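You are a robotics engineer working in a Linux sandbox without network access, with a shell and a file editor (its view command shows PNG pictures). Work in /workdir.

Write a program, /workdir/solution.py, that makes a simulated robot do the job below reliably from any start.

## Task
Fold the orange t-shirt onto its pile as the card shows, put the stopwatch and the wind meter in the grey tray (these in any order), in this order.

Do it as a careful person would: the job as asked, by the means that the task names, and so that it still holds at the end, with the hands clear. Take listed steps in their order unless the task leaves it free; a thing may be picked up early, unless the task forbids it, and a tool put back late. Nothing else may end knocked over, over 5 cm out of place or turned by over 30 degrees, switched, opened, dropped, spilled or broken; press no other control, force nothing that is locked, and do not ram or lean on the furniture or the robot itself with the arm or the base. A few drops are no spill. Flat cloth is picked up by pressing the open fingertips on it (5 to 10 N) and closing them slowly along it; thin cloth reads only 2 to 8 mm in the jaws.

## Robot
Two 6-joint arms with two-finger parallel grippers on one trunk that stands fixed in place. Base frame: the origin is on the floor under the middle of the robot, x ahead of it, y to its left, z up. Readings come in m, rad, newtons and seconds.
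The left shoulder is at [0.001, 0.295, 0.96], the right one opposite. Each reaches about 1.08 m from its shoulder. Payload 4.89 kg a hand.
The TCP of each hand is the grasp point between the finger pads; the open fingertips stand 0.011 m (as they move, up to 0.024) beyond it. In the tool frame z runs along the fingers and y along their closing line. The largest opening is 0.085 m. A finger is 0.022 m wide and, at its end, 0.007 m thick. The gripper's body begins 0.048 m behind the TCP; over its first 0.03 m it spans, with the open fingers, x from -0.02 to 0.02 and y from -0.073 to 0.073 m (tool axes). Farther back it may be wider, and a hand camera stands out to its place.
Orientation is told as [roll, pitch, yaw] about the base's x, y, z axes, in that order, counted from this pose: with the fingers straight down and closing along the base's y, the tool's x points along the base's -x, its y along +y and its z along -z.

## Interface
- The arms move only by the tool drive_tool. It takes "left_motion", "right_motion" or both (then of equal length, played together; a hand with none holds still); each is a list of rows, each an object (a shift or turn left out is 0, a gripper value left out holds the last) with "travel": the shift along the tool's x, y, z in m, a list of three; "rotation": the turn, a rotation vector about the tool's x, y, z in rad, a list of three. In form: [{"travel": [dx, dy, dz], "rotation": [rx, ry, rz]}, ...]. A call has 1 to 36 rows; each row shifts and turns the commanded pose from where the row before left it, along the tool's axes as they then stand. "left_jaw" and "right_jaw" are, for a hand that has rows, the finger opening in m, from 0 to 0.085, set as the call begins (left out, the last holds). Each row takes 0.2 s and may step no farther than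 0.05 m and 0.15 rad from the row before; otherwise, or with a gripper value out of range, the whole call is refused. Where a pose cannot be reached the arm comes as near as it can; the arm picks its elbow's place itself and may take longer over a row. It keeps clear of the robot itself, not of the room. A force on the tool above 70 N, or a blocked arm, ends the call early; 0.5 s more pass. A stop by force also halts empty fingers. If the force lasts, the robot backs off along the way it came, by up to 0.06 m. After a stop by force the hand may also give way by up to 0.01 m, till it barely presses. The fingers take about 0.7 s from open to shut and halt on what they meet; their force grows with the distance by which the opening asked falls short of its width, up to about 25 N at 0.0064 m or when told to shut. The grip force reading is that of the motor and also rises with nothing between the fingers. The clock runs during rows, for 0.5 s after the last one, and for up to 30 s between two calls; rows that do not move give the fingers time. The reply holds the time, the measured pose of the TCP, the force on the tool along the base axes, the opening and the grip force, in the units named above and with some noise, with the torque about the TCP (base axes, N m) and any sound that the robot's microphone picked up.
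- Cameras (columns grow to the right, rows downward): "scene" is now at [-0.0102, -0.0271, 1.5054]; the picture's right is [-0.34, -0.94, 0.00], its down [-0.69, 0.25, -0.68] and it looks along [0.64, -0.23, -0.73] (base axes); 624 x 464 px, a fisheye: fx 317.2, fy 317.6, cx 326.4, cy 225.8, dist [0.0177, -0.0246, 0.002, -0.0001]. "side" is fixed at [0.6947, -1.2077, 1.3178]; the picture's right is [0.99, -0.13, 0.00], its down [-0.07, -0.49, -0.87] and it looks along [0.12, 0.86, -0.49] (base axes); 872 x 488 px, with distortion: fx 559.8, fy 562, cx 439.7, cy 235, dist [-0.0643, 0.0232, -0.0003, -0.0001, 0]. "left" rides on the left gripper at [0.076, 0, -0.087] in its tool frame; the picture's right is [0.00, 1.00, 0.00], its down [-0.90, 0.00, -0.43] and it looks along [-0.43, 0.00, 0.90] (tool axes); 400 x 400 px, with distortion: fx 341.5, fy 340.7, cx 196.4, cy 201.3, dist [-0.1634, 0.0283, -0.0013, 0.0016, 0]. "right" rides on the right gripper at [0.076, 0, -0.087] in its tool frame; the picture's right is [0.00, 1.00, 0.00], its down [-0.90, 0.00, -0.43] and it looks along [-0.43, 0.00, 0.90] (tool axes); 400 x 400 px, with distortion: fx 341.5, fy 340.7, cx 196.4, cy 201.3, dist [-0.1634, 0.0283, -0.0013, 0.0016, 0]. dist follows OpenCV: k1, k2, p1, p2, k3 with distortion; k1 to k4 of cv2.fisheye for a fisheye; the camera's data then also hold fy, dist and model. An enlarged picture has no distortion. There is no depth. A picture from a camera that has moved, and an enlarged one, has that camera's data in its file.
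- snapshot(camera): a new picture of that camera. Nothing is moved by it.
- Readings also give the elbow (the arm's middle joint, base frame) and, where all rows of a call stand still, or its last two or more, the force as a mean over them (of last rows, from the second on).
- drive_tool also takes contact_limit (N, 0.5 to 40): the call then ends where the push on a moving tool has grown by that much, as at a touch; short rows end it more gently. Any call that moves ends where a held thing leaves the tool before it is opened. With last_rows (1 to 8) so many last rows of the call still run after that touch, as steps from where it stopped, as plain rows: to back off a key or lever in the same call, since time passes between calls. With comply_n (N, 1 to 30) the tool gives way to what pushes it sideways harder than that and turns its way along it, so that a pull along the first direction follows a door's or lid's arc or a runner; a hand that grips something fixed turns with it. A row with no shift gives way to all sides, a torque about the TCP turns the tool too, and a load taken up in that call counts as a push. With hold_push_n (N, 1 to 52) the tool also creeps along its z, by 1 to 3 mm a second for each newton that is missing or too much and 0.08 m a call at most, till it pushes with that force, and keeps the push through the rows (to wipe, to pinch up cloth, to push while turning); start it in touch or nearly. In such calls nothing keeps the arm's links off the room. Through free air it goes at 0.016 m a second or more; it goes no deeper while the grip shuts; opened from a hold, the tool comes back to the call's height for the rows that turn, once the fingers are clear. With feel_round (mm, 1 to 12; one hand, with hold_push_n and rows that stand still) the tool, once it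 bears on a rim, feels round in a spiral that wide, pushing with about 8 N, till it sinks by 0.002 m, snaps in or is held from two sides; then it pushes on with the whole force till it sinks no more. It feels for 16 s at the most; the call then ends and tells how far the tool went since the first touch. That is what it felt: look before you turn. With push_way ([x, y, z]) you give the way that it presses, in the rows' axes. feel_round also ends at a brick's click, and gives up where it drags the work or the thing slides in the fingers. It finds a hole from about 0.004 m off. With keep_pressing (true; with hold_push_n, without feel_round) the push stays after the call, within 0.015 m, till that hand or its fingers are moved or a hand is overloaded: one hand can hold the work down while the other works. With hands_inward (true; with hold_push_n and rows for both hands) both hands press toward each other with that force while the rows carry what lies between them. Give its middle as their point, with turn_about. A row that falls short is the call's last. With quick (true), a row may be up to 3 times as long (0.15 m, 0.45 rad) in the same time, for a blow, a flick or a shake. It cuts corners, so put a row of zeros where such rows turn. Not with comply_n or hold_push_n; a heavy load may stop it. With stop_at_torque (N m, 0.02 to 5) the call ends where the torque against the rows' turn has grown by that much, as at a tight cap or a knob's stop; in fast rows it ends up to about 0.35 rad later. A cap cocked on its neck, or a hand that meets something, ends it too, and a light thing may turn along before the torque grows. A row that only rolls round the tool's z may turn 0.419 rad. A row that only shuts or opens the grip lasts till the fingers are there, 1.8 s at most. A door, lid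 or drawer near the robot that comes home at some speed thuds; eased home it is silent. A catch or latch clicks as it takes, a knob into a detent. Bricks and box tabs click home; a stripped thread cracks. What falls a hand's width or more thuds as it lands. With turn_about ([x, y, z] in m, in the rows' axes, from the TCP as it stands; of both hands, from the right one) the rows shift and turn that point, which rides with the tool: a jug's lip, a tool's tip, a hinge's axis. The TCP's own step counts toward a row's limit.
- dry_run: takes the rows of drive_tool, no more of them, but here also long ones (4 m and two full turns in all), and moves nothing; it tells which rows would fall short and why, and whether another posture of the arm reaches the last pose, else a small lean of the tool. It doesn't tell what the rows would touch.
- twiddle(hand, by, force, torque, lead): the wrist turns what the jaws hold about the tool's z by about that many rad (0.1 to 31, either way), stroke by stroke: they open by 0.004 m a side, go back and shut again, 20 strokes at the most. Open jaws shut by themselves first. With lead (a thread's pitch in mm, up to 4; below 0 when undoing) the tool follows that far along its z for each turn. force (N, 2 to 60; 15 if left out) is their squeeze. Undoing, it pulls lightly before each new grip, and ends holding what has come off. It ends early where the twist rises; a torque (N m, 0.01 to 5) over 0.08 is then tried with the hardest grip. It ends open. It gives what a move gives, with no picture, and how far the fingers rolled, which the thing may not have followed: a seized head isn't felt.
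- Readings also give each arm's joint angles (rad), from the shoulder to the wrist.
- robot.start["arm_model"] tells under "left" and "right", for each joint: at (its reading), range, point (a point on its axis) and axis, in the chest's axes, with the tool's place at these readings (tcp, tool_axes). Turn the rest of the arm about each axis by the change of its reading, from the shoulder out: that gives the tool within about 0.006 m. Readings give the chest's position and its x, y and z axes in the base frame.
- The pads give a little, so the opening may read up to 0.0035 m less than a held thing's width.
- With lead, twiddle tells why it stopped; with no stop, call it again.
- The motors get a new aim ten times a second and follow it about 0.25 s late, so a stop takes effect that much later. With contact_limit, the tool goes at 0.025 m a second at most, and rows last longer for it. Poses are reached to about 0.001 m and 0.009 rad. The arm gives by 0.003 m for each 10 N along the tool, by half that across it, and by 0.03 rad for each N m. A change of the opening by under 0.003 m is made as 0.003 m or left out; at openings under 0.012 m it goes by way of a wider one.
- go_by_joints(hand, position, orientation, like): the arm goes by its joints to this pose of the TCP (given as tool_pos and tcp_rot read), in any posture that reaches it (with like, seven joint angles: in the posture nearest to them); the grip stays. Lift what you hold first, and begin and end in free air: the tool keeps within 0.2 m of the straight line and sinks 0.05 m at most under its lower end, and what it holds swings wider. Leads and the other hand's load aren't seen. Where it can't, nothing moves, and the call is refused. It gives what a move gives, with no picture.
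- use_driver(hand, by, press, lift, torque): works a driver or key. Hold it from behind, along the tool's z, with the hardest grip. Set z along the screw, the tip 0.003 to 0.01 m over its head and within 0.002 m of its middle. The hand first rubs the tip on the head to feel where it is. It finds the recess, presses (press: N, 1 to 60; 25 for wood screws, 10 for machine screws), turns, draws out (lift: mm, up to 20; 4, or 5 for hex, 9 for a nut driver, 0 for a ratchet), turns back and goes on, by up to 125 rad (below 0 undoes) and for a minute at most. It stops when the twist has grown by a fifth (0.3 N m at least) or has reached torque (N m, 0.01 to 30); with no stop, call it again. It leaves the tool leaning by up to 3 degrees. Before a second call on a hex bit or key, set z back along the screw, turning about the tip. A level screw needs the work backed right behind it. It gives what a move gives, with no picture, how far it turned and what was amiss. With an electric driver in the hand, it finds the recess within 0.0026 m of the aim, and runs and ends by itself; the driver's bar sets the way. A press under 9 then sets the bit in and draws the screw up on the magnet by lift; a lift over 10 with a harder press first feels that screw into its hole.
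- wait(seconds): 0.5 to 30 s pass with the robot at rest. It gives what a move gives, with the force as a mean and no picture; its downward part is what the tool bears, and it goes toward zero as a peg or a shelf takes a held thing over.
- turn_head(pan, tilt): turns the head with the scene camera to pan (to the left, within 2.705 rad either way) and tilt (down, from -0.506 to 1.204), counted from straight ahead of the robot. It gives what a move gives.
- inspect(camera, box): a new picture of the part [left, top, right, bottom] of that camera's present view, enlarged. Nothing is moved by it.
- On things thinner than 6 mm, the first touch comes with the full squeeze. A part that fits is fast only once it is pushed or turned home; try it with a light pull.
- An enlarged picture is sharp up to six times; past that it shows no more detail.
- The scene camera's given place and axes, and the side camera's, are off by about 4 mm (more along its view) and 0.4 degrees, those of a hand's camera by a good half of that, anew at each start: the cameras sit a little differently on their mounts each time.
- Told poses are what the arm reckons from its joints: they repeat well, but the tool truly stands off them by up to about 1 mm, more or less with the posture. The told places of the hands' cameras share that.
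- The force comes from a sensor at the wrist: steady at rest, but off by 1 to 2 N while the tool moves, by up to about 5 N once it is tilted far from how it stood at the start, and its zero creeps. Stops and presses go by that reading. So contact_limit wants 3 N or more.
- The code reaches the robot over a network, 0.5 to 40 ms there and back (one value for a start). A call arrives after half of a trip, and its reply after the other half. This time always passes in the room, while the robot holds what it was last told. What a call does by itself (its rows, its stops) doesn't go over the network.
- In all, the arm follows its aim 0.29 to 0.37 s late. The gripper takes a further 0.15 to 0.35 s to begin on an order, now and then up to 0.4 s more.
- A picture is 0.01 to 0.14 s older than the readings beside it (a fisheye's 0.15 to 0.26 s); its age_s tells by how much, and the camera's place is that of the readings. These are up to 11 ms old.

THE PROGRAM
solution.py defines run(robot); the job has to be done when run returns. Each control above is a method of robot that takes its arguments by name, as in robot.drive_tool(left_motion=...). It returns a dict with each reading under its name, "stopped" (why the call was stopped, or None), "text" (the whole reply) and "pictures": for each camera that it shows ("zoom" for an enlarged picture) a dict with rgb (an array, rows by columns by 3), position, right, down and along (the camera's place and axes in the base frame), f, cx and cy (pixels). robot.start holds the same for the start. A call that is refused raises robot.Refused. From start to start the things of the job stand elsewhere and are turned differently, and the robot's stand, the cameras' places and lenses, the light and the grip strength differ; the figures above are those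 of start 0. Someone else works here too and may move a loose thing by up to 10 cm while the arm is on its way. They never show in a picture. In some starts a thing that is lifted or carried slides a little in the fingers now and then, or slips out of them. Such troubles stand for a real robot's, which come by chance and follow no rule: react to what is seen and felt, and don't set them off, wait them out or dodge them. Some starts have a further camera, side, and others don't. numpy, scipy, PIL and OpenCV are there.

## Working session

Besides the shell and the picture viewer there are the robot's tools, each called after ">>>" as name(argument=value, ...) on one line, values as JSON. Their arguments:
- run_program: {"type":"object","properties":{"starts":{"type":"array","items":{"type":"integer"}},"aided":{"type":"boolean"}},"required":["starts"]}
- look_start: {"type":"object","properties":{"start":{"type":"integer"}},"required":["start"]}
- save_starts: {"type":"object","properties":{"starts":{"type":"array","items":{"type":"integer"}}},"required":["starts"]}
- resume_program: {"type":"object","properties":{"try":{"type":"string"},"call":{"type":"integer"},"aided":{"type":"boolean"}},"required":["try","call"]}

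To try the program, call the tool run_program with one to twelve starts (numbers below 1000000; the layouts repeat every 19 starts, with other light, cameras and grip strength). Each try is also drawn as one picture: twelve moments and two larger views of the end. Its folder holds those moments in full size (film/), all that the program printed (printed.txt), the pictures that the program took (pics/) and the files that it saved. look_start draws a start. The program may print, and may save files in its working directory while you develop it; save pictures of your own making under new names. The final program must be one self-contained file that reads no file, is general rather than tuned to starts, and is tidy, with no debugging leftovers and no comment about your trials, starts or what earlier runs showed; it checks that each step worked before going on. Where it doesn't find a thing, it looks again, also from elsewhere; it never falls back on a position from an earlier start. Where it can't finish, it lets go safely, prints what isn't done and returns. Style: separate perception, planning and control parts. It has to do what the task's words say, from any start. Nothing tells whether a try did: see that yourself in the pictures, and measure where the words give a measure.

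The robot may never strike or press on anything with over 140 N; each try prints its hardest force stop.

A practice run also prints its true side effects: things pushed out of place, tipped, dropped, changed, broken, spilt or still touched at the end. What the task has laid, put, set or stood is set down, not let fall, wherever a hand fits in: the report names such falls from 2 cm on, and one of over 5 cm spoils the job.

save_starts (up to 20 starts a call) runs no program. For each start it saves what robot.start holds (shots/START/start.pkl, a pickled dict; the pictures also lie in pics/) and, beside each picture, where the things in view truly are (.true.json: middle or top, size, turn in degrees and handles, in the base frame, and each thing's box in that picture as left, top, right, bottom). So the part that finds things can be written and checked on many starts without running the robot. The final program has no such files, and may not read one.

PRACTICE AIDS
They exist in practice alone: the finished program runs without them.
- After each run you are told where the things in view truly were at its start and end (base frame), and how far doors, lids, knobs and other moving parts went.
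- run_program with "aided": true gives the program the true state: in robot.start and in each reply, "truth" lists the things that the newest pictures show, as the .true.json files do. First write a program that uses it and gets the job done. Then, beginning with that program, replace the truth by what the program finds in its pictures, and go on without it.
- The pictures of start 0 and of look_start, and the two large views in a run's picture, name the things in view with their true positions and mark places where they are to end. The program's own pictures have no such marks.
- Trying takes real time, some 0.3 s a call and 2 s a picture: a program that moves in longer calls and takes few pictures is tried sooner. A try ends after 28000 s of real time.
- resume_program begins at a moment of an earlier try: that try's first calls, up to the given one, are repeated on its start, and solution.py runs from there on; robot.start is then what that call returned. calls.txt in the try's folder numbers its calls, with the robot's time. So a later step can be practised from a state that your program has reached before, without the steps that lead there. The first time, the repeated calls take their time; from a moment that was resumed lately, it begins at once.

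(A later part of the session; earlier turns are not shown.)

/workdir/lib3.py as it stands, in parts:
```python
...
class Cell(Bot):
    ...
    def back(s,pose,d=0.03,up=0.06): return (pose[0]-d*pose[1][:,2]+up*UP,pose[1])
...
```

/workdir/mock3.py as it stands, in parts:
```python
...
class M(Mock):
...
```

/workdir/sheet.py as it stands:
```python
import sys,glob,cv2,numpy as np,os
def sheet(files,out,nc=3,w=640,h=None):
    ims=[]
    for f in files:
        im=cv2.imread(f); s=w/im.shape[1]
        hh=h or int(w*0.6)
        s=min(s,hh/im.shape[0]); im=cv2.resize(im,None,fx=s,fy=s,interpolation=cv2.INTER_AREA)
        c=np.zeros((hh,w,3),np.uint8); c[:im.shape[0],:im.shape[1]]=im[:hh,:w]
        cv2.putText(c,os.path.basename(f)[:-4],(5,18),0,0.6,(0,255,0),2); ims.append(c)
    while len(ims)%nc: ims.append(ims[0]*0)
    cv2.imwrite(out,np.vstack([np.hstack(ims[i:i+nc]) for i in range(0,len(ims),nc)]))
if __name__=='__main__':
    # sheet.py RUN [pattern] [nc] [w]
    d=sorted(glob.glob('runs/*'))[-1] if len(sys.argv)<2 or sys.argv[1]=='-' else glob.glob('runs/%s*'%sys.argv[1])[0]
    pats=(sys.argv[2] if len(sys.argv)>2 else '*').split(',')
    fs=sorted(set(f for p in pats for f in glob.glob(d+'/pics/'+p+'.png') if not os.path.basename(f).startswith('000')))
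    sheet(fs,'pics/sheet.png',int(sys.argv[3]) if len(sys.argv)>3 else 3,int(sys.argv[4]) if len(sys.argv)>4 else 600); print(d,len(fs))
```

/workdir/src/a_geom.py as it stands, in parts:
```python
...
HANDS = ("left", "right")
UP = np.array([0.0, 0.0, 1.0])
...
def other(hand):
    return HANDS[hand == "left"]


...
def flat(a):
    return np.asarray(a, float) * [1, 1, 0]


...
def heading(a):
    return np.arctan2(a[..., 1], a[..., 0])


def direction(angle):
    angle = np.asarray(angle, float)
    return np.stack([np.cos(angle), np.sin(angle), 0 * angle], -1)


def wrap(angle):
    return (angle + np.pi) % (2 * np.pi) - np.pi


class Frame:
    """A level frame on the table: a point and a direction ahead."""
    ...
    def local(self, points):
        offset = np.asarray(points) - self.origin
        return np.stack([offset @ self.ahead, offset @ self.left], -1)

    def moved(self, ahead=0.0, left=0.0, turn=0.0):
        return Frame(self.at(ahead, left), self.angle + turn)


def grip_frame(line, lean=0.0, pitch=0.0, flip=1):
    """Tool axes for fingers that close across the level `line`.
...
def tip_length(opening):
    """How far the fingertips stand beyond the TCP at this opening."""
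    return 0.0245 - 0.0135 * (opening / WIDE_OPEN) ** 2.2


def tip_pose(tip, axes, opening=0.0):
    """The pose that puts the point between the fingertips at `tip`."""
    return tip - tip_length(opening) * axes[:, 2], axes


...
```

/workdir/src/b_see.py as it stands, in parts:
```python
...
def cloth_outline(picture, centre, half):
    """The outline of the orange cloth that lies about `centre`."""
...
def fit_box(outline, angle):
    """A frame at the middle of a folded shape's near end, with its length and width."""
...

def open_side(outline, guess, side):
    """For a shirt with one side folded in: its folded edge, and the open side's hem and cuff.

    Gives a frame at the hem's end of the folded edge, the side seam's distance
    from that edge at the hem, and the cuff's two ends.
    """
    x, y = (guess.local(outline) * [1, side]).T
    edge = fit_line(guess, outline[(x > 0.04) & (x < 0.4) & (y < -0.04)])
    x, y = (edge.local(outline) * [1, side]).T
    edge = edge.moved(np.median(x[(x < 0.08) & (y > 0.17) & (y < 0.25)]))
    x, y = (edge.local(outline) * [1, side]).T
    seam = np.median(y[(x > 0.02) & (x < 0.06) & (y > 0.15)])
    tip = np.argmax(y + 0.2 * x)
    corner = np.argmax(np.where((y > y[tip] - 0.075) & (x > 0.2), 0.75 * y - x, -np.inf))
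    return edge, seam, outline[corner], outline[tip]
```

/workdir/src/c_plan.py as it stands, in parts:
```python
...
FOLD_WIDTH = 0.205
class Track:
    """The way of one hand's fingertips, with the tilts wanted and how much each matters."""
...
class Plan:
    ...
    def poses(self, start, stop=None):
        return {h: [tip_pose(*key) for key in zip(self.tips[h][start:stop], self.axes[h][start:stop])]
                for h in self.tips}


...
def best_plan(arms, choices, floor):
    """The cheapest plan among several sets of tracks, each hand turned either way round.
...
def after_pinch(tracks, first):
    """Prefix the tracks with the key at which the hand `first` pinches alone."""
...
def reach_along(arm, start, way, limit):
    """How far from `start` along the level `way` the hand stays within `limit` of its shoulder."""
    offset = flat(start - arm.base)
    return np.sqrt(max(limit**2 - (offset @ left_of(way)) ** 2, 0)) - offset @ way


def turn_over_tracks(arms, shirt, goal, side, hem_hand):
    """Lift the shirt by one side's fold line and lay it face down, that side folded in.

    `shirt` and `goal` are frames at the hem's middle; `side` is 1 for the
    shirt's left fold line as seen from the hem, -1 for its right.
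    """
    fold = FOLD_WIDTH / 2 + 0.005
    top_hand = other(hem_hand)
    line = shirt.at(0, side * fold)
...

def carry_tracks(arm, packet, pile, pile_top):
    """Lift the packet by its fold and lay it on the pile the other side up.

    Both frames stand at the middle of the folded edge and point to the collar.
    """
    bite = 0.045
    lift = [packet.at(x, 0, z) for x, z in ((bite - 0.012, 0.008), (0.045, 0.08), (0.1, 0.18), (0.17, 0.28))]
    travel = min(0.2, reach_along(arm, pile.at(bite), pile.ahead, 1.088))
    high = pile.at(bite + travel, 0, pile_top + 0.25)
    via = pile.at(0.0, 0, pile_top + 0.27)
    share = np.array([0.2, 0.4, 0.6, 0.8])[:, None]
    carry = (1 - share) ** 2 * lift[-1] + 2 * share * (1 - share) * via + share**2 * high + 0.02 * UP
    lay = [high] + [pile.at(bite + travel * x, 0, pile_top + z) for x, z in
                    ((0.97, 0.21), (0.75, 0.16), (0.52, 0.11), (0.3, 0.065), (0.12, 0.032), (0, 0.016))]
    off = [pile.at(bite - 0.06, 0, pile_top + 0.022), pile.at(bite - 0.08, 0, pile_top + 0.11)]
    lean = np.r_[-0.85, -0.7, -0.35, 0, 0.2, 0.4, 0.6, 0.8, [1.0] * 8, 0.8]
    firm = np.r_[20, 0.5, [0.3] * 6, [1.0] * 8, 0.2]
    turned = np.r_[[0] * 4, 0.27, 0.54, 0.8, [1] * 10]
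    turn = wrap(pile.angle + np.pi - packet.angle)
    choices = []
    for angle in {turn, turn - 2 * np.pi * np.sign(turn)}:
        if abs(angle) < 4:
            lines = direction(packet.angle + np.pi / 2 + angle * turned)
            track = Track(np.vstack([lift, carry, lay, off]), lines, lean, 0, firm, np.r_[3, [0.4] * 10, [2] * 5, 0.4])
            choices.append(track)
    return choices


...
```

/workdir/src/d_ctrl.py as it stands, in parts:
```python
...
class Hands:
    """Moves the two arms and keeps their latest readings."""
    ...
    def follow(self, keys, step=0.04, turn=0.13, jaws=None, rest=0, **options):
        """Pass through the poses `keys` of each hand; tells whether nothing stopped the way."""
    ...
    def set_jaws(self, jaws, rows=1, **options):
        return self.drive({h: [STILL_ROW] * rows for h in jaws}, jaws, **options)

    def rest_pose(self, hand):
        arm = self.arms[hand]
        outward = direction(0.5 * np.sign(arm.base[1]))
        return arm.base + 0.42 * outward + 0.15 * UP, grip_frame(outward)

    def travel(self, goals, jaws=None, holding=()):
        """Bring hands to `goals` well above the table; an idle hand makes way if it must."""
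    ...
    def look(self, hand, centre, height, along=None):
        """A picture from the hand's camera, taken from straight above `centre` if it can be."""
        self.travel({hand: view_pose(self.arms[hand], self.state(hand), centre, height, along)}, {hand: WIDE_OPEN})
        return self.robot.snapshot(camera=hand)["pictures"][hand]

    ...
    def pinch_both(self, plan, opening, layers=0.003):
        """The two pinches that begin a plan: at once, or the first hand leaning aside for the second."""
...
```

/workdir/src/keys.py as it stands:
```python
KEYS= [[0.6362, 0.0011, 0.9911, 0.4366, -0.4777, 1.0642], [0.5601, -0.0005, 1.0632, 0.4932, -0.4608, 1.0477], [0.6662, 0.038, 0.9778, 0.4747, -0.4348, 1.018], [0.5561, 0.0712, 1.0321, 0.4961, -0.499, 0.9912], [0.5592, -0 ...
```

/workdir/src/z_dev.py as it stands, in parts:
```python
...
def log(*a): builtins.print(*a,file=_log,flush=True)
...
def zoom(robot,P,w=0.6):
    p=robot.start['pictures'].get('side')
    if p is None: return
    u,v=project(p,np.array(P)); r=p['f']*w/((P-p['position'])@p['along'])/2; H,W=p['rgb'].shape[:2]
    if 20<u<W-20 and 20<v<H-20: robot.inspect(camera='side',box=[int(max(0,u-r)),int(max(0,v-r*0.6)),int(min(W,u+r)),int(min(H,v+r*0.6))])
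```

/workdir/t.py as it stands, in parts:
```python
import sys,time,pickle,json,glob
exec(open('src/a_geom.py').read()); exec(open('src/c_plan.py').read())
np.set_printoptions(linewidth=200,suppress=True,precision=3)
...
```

View /tmp/s1.png

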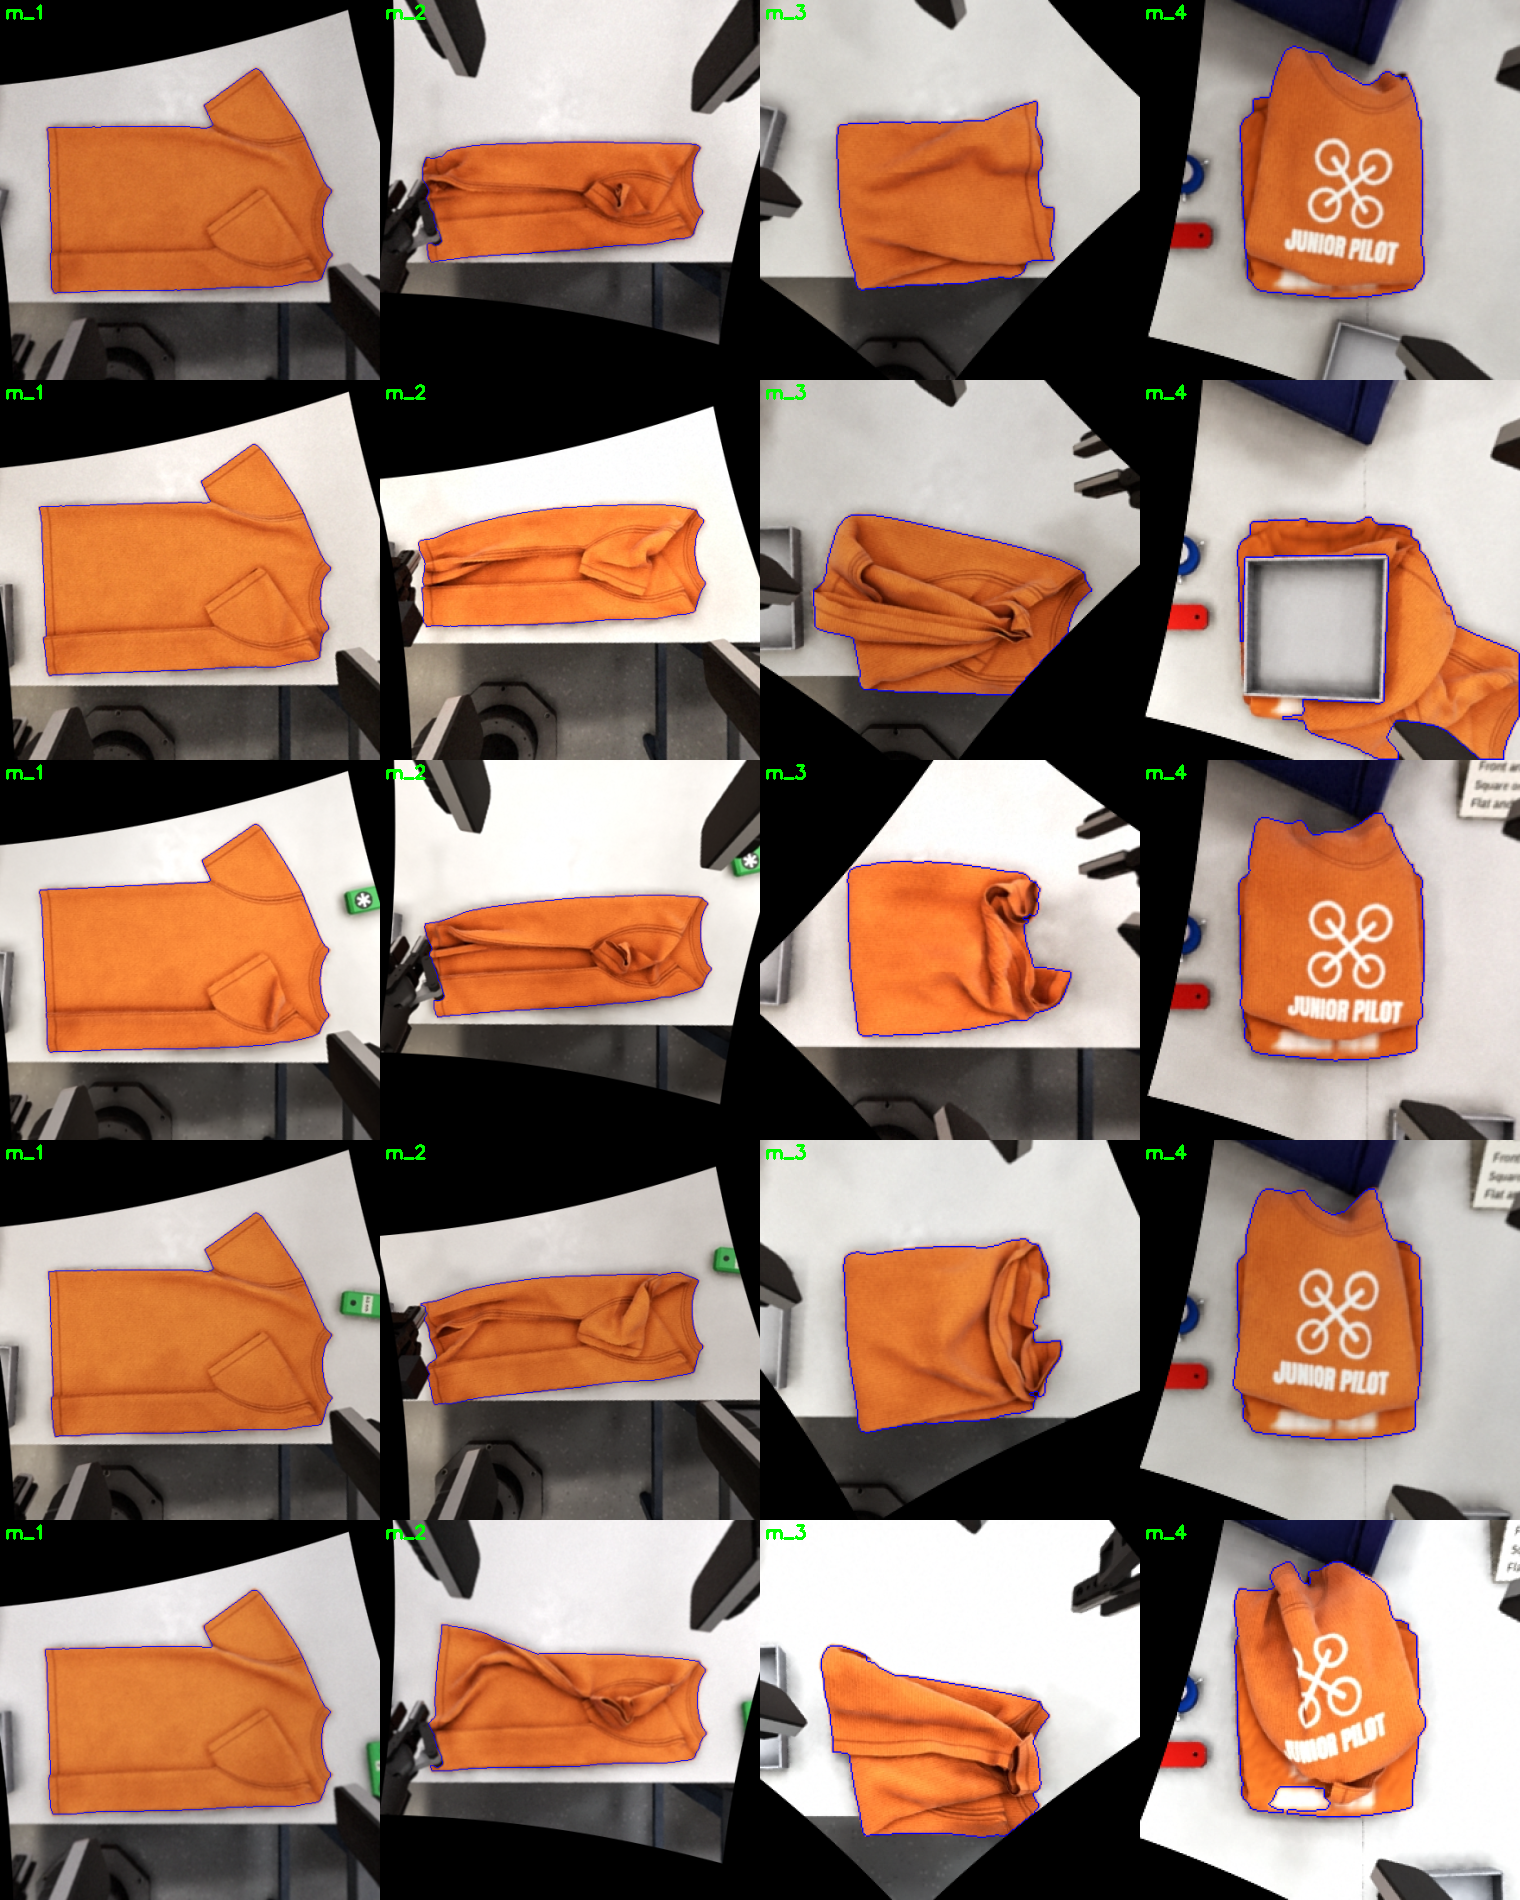

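View /tmp/s2.png

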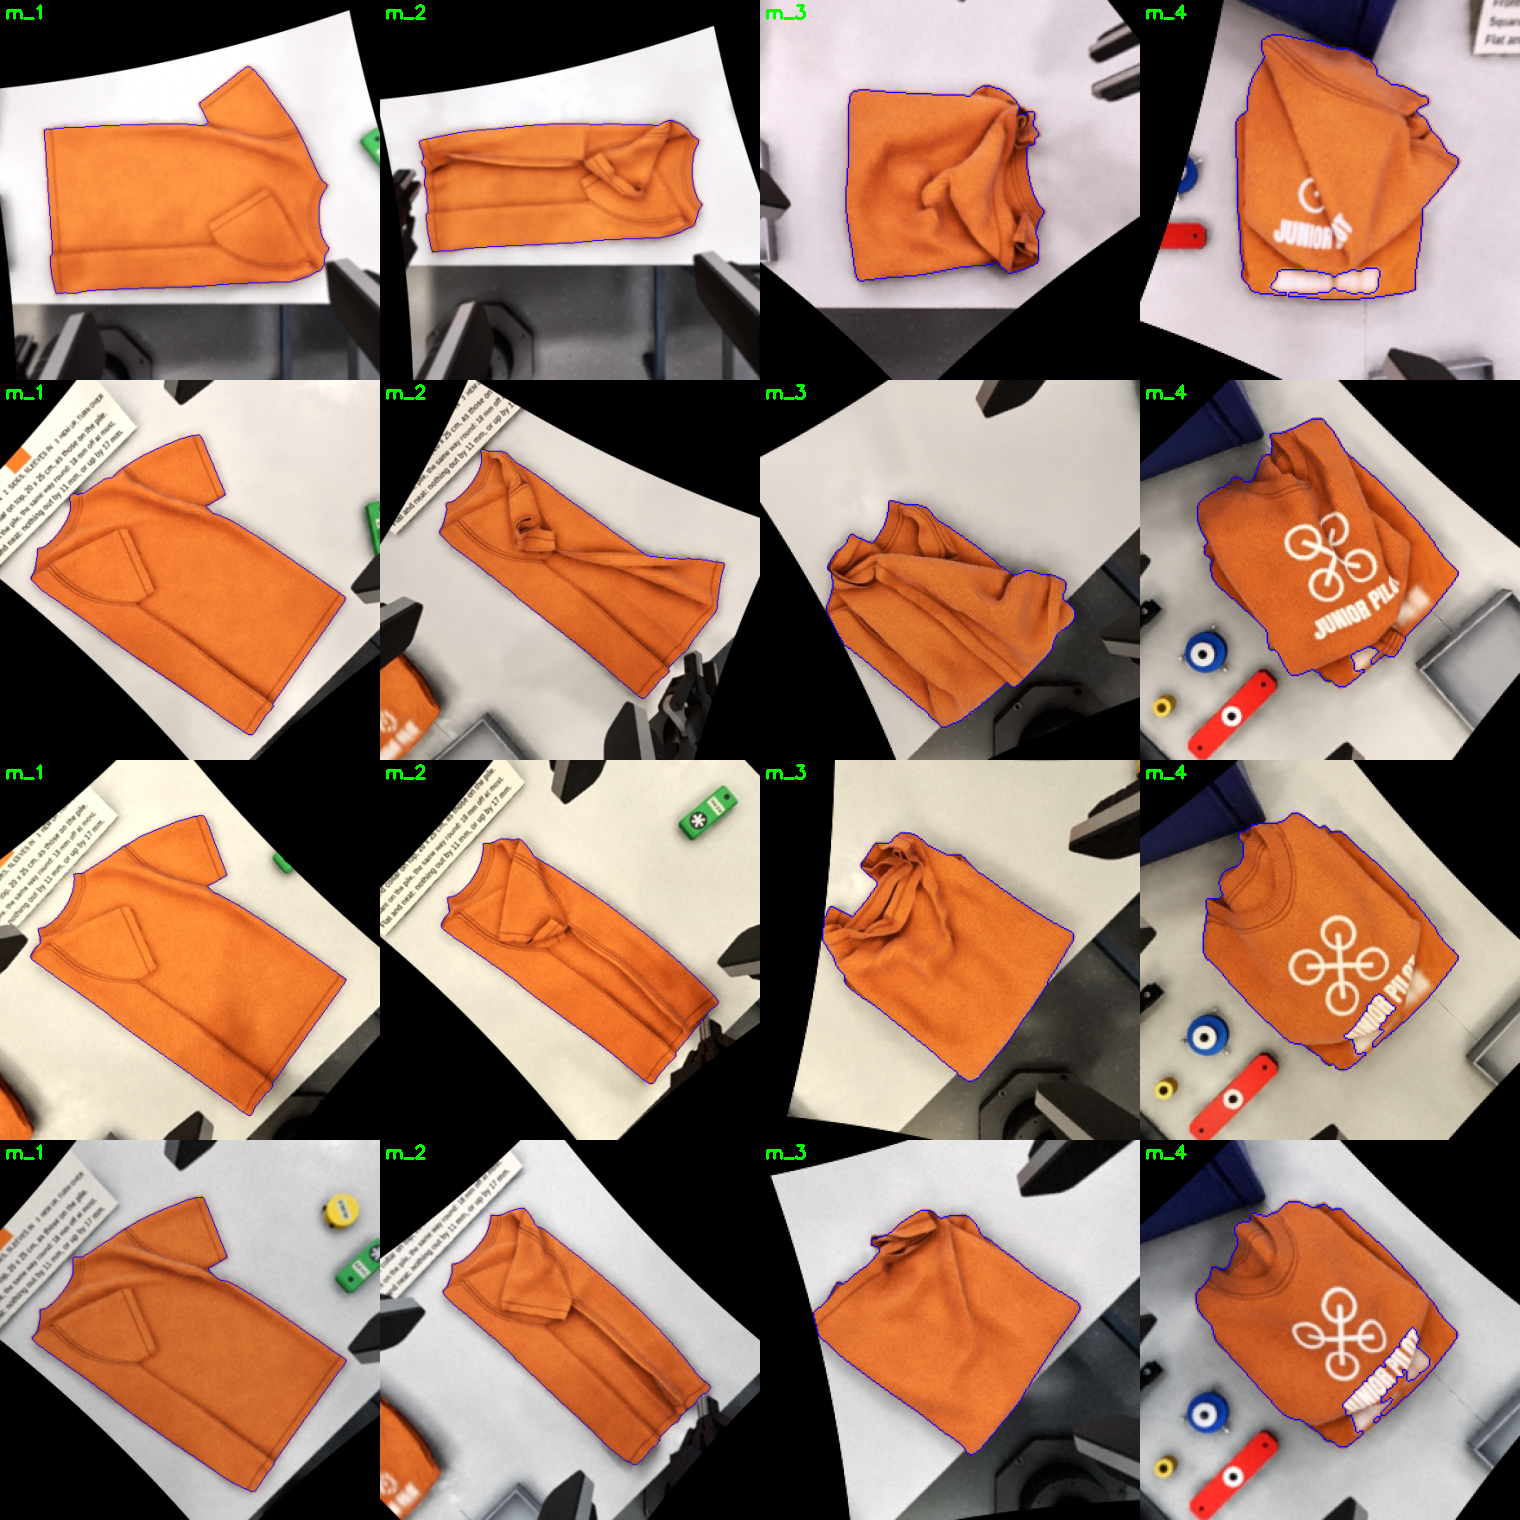

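```bash
cd /workdir && ls runs/009_start*/pics/*zoom.png | awk -F/ '{print $2}' | uniq -c; python3 -c "
from sheet import sheet; import glob
fs=[]
for k in (0,2,4):
    f=sorted(glob.glob(f'runs/009_start{k}/pics/*zoom.png'))
    if f: fs+=f
sheet(fs,'/tmp/s1.png',4,480,290)"
```

```text
      8 009_start0
      8 009_start1
      8 009_start11
      8 009_start13
      8 009_start17
      8 009_start2
      8 009_start4
      8 009_start6
      8 009_start8
```

View /tmp/s1.png

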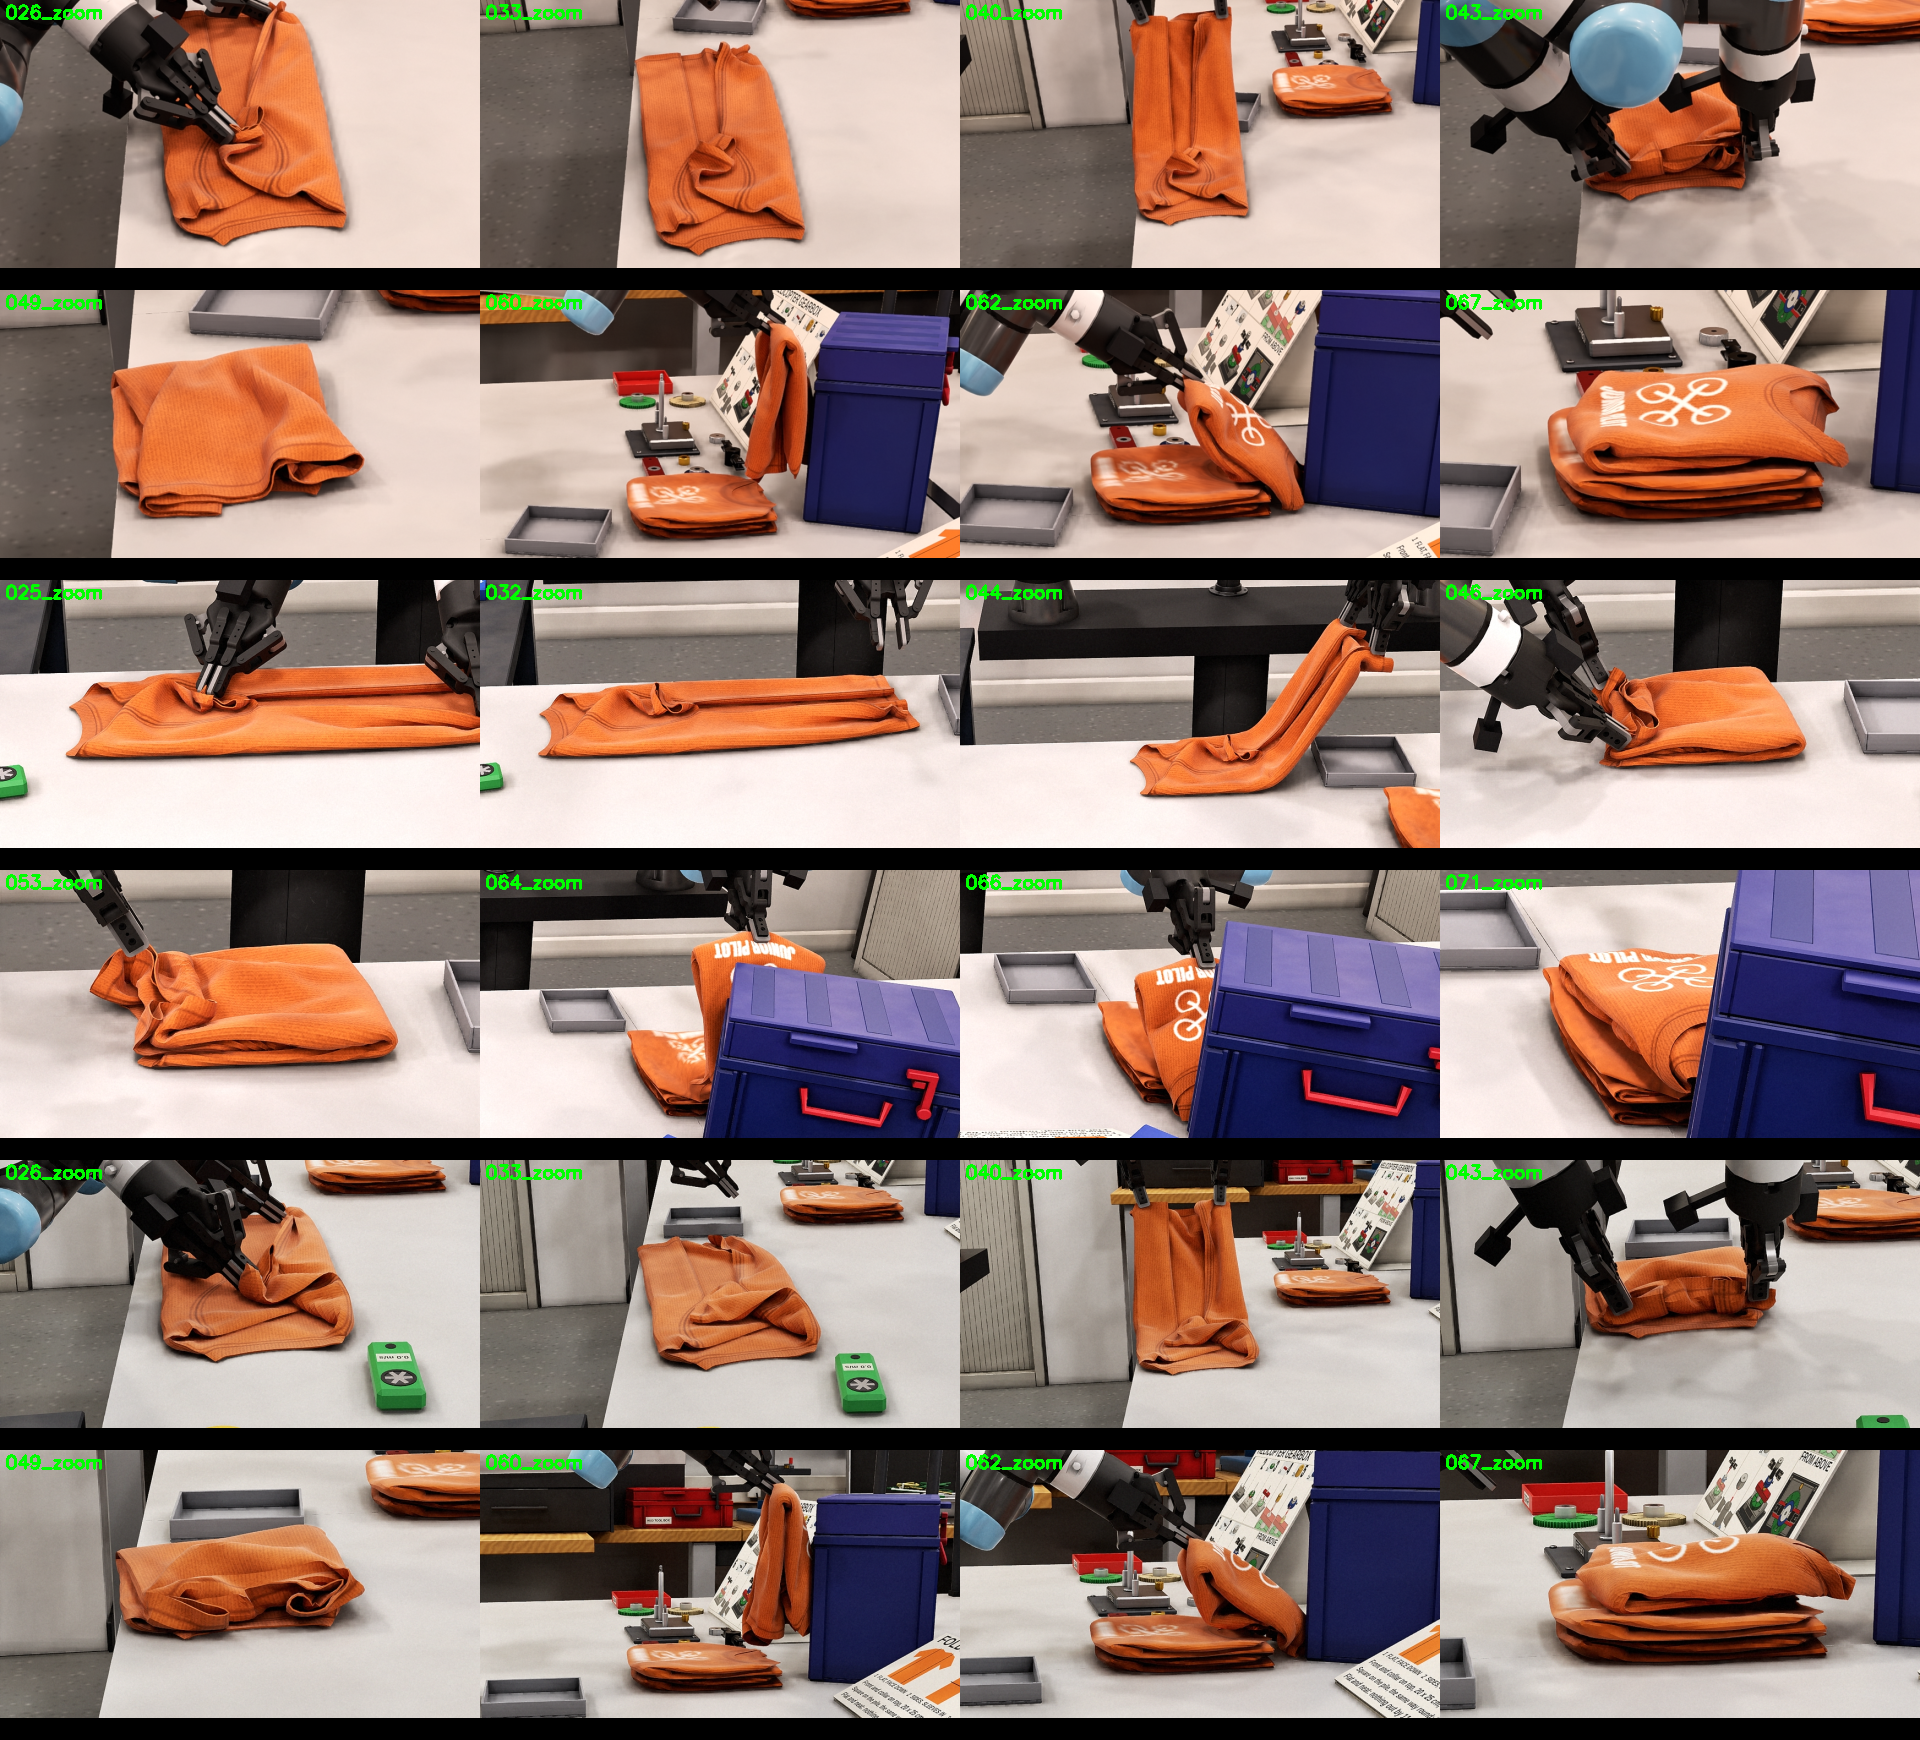

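```bash
cd /workdir && for k in 0 1 2 4 6 17 8 13 11; do echo == $k $(grep -E "^set_jaws<pinch" runs/009_start$k/log.txt | grep -oE "\|[lr] |op [0-9.]+" | tr -d '|\n' | sed 's/op /=/g;s/ //g;s/\([lr]\)=/ \1=/g'); grep -E "stopped|short" runs/009_start$k/log.txt | cut -c1-330; done; sed -n '/PACKET/,$p' runs/009_start0/log.txt | cut -c1-150
```

```text
== 0 l=0.0040 r=0.0035 l=0.0045 r=0.0045 l=0.0056 r=0.0032
== 1 l=0.0036 r=0.0032 l=0.0036 r=0.0036 r=0.0000 l=0.0036
main<run t=125.0 r=1231 |l [0.705, -0.011, 0.773] F[-1.4, 1.8, 3.3] op 0.0088 g 42 [('stopped', 'stopped in row 2 (left hand): the held thing left the tool; the commanded pose is now the measured one')]
== 2 l=0.0036 r=0.0036 l=0.0043 r=0.0043 r=0.0024 l=0.0041
== 4 l=0.0036 r=0.0032 l=0.0032 r=0.0032 l=0.0043 r=0.0036
== 6 l=0.0032 r=0.0044 l=0.0000 r=0.0039 l=0.0064 r=0.0000
shift_thing<main t=7.7 r=17 |r [0.68, -0.799, 0.795] F[-0.1, -0.2, -0.1] op 0.0000 g 18 [('stopped', 'stopped in row 8 (right hand): the held thing left the tool; the commanded pose is now the measured one')]
main<run t=114.7 r=1000 |l [0.662, -0.16, 0.775] F[0.7, 2.0, 2.9] op 0.0055 g 12 [('stopped', 'stopped in row 2 (left hand): the force on the tool passed its limit at 79 N (the readings are from after the stop); the commanded')]
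== 17 l=0.0032 r=0.0016 l=0.0032 r=0.0040 r=0.0048 l=0.0048
== 8 l=0.0084 r=0.0046 l=0.0032 r=0.0000 l=0.0073 r=0.0000
main<run t=74.9 r=620 |r [0.614, 0.33, 0.764] F[1.8, -0.5, 3.1] op 0.0000 g 18 |l [0.737, 0.609, 0.806] F[-1.1, -1.9, -2.6] op 0.0032 g 24 [('stopped', 'stopped in row 18 (left hand): the arm was blocked (forearm on something outside); the commanded pose is now the measured one')]
== 13 l=0.0032 r=0.0048 l=0.0032 r=0.0036 r=0.0064 l=0.0044
== 11 l=0.0032 r=0.0038 l=0.0046 r=0.0028 l=0.0056 r=0.0059
PACKET L 0.244 W 0.189 [-0.008 -0.015] drag 0.235
PLAN cost 0.01 slack -0.000 {'left': 1} left cpu 0.0
travel<main t=109.9 r=980 |l [0.672, -0.015, 0.778] F[1.8, 2.1, 1.3] op 0.0504 g 0 |r [0.429, -0.622, 1.11] F[-0.2, -0.5, -0.4] op 0.0240 g 0 
main<run t=111.2 r=990 |l [0.676, -0.056, 0.779] F[1.5, 2.8, 1.7] op 0.0504 g 0 
main<run t=112.3 r=1011 |l [0.674, -0.048, 0.774] F[1.7, 2.1, 1.3] op 0.0333 g 1 
main<run t=114.1 r=1044 |l [0.674, -0.044, 0.77] F[2.4, 1.8, 1.4] op 0.0189 g 1 
main<run t=115.9 r=1077 |l [0.674, -0.041, 0.768] F[1.4, 1.1, 3.1] op 0.0077 g 14 
main<run t=119.2 r=1134 |l [0.688, -0.206, 1.044] F[0.3, -0.4, -0.7] op 0.0067 g 13 
main<run t=125.5 r=1244 |l [1.072, 0.18, 1.045] F[0.7, 1.6, -2.6] op 0.0064 g 11 
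main<run t=127.9 r=1279 |l [0.977, 0.18, 0.906] F[0.9, 1.7, -2.3] op 0.0064 g 11 
main<run t=130.1 r=1316 |l [0.873, 0.179, 0.812] F[1.3, 1.4, -1.4] op 0.0064 g 11 
set_jaws<main t=131.4 r=1332 |l [0.873, 0.179, 0.811] F[0.6, 1.2, -1.3] op 0.0253 g 0 
main<run t=133.5 r=1344 |l [0.795, 0.179, 0.909] F[0.2, 1.2, -1.6] op 0.0253 g 0 
travel<look t=137.6 r=1352 |l [0.89, 0.155, 1.055] F[0.3, 0.6, -1.2] op 0.0851 g 0 
```

View /workdir/start0/pics/000_scene.png

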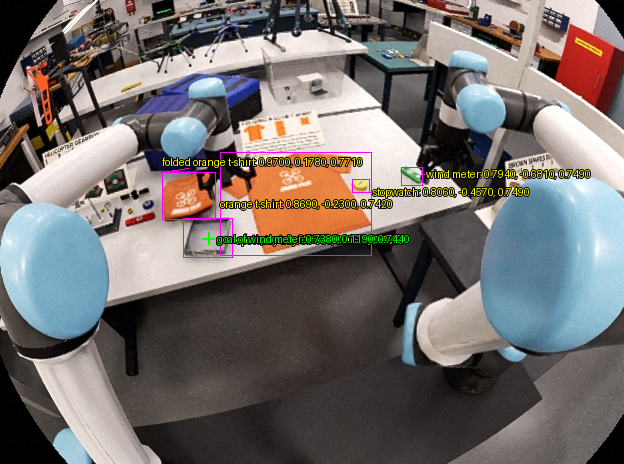

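```bash
cd /workdir && cp src/c_plan.py src/old_c_plan_F.py && cp src/b_see.py src/old_b_see_F.py && python3 - <<'E'
s=open('src/c_plan.py').read()
a=s.index('def turn_over_tracks'); b=s.index('def carry_tracks')
new='''def lift_and_lay(hands, start, goal, span, way, lift, lay):
    """Tracks for two hands that hold a fold line: lift it, carry it and lay it down.

    `start` and `goal` stand midway between the hands and point to the second
    one. `lift` has rows of (share of the carry, height); `lay` has rows of
    (place, height, lean, firmness), the place counted toward the goal's side `way`.
    """
    progress, rise = np.array(lift, float).T
    place, height, lean, firm = np.array(lay, float).T
    laid = goal.origin + np.outer(way * place, goal.left) + np.outer(height, UP)
    lifted = start.origin + np.outer(progress, flat(laid[0] - start.origin)) + np.outer(rise, UP)
    lines = direction(start.angle + np.r_[progress, np.ones(len(lay))] * wrap(goal.angle - start.angle))
    lean, firm = np.r_[0 * rise, -way * lean], np.r_[0.3 + 0 * rise, firm]
    return {h: Track(np.vstack([lifted, laid]) + sign * span / 2 * lines, lines, lean, 0, firm, 0.25)
            for h, sign in zip(hands, (-1, 1))}


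def sides_in_tracks(arms, shirt, strip, side, hem_hand, beyond=0.0, extra=0.0):
    """Lift the shirt by one side's fold line and lay it down in a Z, both sides folded to its back.

    `shirt` and `strip` are frames at the hem's middle, before and after; `side`
    is 1 for the shirt's left fold line as seen from the hem, -1 for its right.
    """
    top_hand = other(hem_hand)
    low = 0.022
    high = min(0.452, reach_along(arms[top_hand], shirt.at(0, side * FOLD_WIDTH / 2), shirt.ahead, 1.012))
    start, goal = (frame.moved((low + high) / 2, side * FOLD_WIDTH / 2) for frame in (shirt, strip))
    lift = [(0, 0), (0, 0.06), (0.03, 0.15), (0.2, 0.26), (0.45, 0.35), (0.7, 0.39)]
    turn = -FOLD_WIDTH - beyond
    lay = [(0.0, 0.395, 0, 0.4), (-0.035, 0.365, 0, 0.4), (-0.13, 0.28, 0, 0.4), (turn, 0.21, 0, 0.4),
           (turn, 0.185, 0, 0.4), (-0.15, 0.135, 0.15, 0.4), (-0.09, 0.075, 0.3, 0.4),
           (-0.045 + extra, 0.034, 0.45, 0.4), (-0.015 + extra, 0.014, 0.5, 0.4),
           (0.02 + extra, 0.016, 0.5, 0.4), (0.025 + extra, 0.11, 0.3, 0.2)]
    return lift_and_lay((hem_hand, top_hand), start, goal, high - low, side, lift, lay)


def halve_tracks(strip, fold, packet, hands, inset=0.03):
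    """Lift the strip by its cross fold and lay it down with the hem on top.

    `hands` are those for the strip's right and left edge; `packet` stands at
    the middle of the folded edge and points to the collar.
    """
    start = strip.moved(fold, 0, np.pi / 2)
    goal = packet.moved(0, 0, -np.pi / 2)
    lift = [(0, 0), (0, 0.06), (0, 0.14), (0.05, 0.22), (0.35, 0.265), (0.7, 0.275)]
    lay = [(-0.265, 0.265, 0, 0.4), (-0.245, 0.235, 0.1, 0.4), (-0.185, 0.175, 0.2, 0.4), (-0.12, 0.11, 0.4, 0.4),
           (-0.06, 0.055, 0.6, 0.5), (-0.015, 0.02, 0.7, 0.7), (0.025, 0.024, 0.7, 0.7), (0.03, 0.11, 0.5, 0.2)]
    return lift_and_lay(hands, start, goal, FOLD_WIDTH - 2 * inset, -1, lift, lay)


'''
s=s[:a]+new+s[b:]
s=s.replace("def carry_tracks(arm, packet, pile, pile_top):","def carry_tracks(arm, packet, pile, pile_top, bite=0.025, past=0.0):").replace("    bite = 0.045\n","").replace("packet.at(x, 0, z) for x, z in ((bite - 0.012, 0.008)","packet.at(x, 0, z) for x, z in ((0.03, 0.008)")
s=s.replace("((0.97, 0.21), (0.75, 0.16), (0.52, 0.11), (0.3, 0.065), (0.12, 0.032), (0, 0.016))]","((0.97, 0.21), (0.75, 0.16), (0.52, 0.11), (0.3, 0.065), (0.12 - 3 * past, 0.032), (-5 * past, 0.016))]")
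open('src/c_plan.py','w').write(s)
E
cat > exp/e7.py <<'E'
V={0:(0,0,0.03,0),1:(0.02,0,0.03,0.02),2:(0,0.02,0.04,0.02),3:(0.02,0.02,0.025,0),4:(0.02,0.04,0.03,0.03),6:(0.04,0.02,0.03,0),8:(0,0,0.03,0.02),13:(0.02,0.02,0.03,0),11:(0,0.02,0.04,0.03)}
def which(robot):
    key=np.array(robot.start['left_tool_pos']+robot.start['right_tool_pos'])
    return int(np.argmin(np.abs(np.array(KEYS)-key).sum(1)))
def shift_thing(b,h,t,to,yaw_to):
    c=np.array(t['centre']); yaw=np.radians(t['yaw']+90); head=heading(c-b.arms[h].base)
    if t['name']=='stopwatch': yaw=head
    yaw=head+(yaw-head+np.pi/2)%np.pi-np.pi/2
    g=(np.array([c[0],c[1],0.758]),grip_frame(direction(yaw))); y2=grip_frame(direction(yaw+(yaw_to-yaw+np.pi/2)%np.pi-np.pi/2))
    b.travel({h:(g[0]+0.006*UP,g[1])},{h:0.08}); b.set_jaws({h:0.0},3); p=np.array([to[0],to[1],0.765])
    b.travel({h:(p,y2)}); b.set_jaws({h:0.08},2)
def widths(F,o,L):
    x,y=F.local(o).T; r=[]
    for e in np.linspace(0.03,L-0.06,5):
        m=abs(x-e)<0.008
        if m.any(): r.append((round(float(y[m].min()),3),round(float(y[m].max()),3)))
    return r
def main(robot):
    b=Hands(robot); b.table=0.74; k=which(robot); beyond,extra,inset,past=V[k]; log(k,V[k]); arms=b.arms
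    th={t['name']:t for t in robot.start['truth']}; t=th['orange t-shirt']; c=np.array(t['own_corners']); hem=(c[0]+c[1])/2; hem[2]=0.74
    S=Frame(hem,heading(np.array(t['neck'])-hem)); diag=abs(S.angle)>0.3
    phi,cu,cv,hh=(88,0.095,-0.29,'right') if diag else (-88,0.1,0.195,'left')
    G=S.moved(cu,cv,np.radians(phi)); th_=other(hh)
    ns=sorted(('stopwatch','wind meter'),key=lambda n:np.array(th[n]['centre'])@S.ahead)
    for n,o in zip(ns,ns[::-1]):
        u,v=S.local(th[n]['centre'])
        if v>-0.37 and u<0.27:
            spots=[S.at(x,y) for x,y in (((0.05,0.52),(0.15,0.52)) if diag else ((0.07,-0.47),(0.17,-0.47),(0.27,-0.45)))]
            to=max(spots,key=lambda p:np.linalg.norm(flat(p-th[o]['centre'])))
            shift_thing(b,'left' if diag else 'right',th[n],to,S.angle+np.pi/2); th[n]['centre']=to
    P=best_plan(arms,[after_pinch(sides_in_tracks(arms,S,G,1,hh,beyond,extra),hh)],0.75)
    b.pinch_both(P,0.036); b.follow(P.poses(2,8),0.04,rest=2); c=G.at(0.25,0,0.005)
    b.follow(P.poses(8,12),0.03); zoom(robot,c+0.08*UP,0.7); b.follow(P.poses(12,14),0.025); zoom(robot,c+0.05*UP,0.6); b.follow(P.poses(14,16),0.025)
    b.set_jaws({h:0.018 for h in HANDS}); b.follow(P.poses(16))
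    o=cloth_outline(b.look(th_,c,0.5,G.ahead),c,0.33); o[:,2]=0.74; zoom(robot,c,0.6)
    F,L,W=fit_box(o,G.angle); log('STRIP L %.3f W %.3f'%(L,W),G.local(F.origin).round(3),'turn %.1f'%np.degrees(F.angle-G.angle),widths(G,o,L))
    K0=S.moved(0.095,0.02,np.radians(-75)) if diag else S.moved(0.025,0.09)
    hands=HANDS
    P=best_plan(arms,[after_pinch(halve_tracks(F,0.245,K0,hands,inset),f) for f in ('right',)],0.755)
    b.pinch_both(P,0.036,0.006); c=K0.at(0.12,0,0.012)
    b.follow(P.poses(2,8),0.03,rest=2); zoom(robot,K0.at(0.25,0,0.14),0.6); b.follow(P.poses(8,13),0.025)
    b.set_jaws({h:0.024 for h in HANDS}); b.follow(P.poses(13),0.025)
    o=cloth_outline(b.look('left',c,0.36),c,0.22); o[:,2]=0.74; zoom(robot,c,0.4)
    K,L,W=fit_box(o,K0.angle); log('PACKET L %.3f W %.3f'%(L,W),K0.local(K.origin).round(3),'turn %.1f'%np.degrees(K.angle-K0.angle))
    h='left'; pile=S.moved(0.972-0.124-0.609,0.409)
    P=best_plan(arms,[({h:t},h) for t in carry_tracks(arms[h],K,pile,0.042,0.02,past)],0.745); R=P.axes[h][0]
    y=R[:,1]*np.sign(R[2,1]); op=0.05
    at=lambda o,x:(K.at(x,0,0.0015)-tip_length(o)*R[:,2]+(o/2+0.007)*y+abs(R[2,0])*0.011*UP,R)
    b.travel({h:at(op,-0.03),'right':b.rest_pose('right')},{h:op}); b.follow({h:[at(op,0.012)]},0.015)
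    for o in(op*0.66,op*0.4): b.follow({h:[at(o,0.012)]},jaws={h:o},rest=1)
    b.follow({h:[at(0.012,0.012)]},jaws={h:0.0},rest=1)
    b.follow(P.poses(1,4),0.03); b.follow(P.poses(4,9),0.03,0.1,rest=4); zoom(robot,pile.at(0.15,0,0.15),0.7)
    b.follow(P.poses(9,15),0.025)
    if past: b.follow({h:[tip_pose(pile.at(0.02,0,0.042+0.016),P.axes[h][14])]},0.01)
    b.set_jaws({h:0.025}); b.follow(P.poses(15),0.03); zoom(robot,pile.at(0.12,0,0.05),0.4)
    c=pile.at(0.12,0,0.062); cloth_outline(b.look(h,c,0.36),c,0.2)
def run(robot):
    try: main(robot)
    except Exception:
        import traceback; log(traceback.format_exc())
E
python3 - <<'E'
s=open('/workdir/mock3.py').read()
a=s.index("    def open_side")
s=s[:a]+'''    def wrap_(name,idx):
        f=g[name]
        def w(*a,**k): S['F']=a[idx]; S['L']=0.49 if idx==2 and name[0]=='s' else 0.245; return f(*a,**k)
        g[name]=w
    wrap_('sides_in_tracks',2); wrap_('halve_tracks',2)
    g.update(fit_box=lambda o,a:(S['F'],S['L'],0.205))
    for k in sys.argv[1:]: g['log']('=====',k); g['run'](M(int(k)))
'''
open('/workdir/mock3.py','w').write(s)
E
cat > mk.sh <<'E'
cat src/a_geom.py src/b_see.py src/c_plan.py src/d_ctrl.py src/z_dev.py src/keys.py exp/$1.py > solution.py
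E
sh mk.sh e7; python3 mock3.py 0 4 6 8 13 11 && grep -E "====|WARN|Trouble|PLAN|Error" /tmp/m/log.txt | cut -c1-220
```

```text
===== 0
PLAN cost 0.20 slack -0.000 {'left': 1, 'right': 1} left cpu 1.7
PLAN cost 0.12 slack -0.000 {'left': 1, 'right': 1} right cpu 2.3
PLAN cost 0.06 slack -0.000 {'left': -1} left cpu 0.1
===== 4
PLAN cost 0.36 slack -0.000 {'left': 1, 'right': 1} left cpu 3.8
PLAN cost 0.18 slack -0.000 {'left': 1, 'right': 1} right cpu 1.6
PLAN cost 0.12 slack -0.000 {'left': -1} left cpu 0.1
===== 6
PLAN cost 0.41 slack -0.000 {'left': 1, 'right': 1} left cpu 6.6
PLAN cost 5.27 slack -0.002 {'left': 1, 'right': 1} right cpu 1.7
PLAN cost 0.21 slack -0.000 {'left': -1} left cpu 0.1
===== 8
PLAN cost 0.43 slack -0.000 {'right': 1, 'left': -1} right cpu 7.4
PLAN cost 0.19 slack -0.000 {'left': -1, 'right': -1} right cpu 3.7
PLAN cost 0.00 slack 0.014 {'left': 1} left cpu 0.0
===== 13
PLAN cost 0.61 slack -0.000 {'right': 1, 'left': 1} right cpu 4.2
PLAN cost 0.15 slack -0.000 {'left': -1, 'right': -1} right cpu 4.4
PLAN cost 0.00 slack 0.014 {'left': 1} left cpu 0.0
===== 11
PLAN cost 0.43 slack -0.000 {'right': 1, 'left': -1} right cpu 6.9
PLAN cost 0.14 slack -0.000 {'left': -1, 'right': -1} right cpu 3.2
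PLAN cost 0.00 slack 0.014 {'left': 1} left cpu 0.0
```

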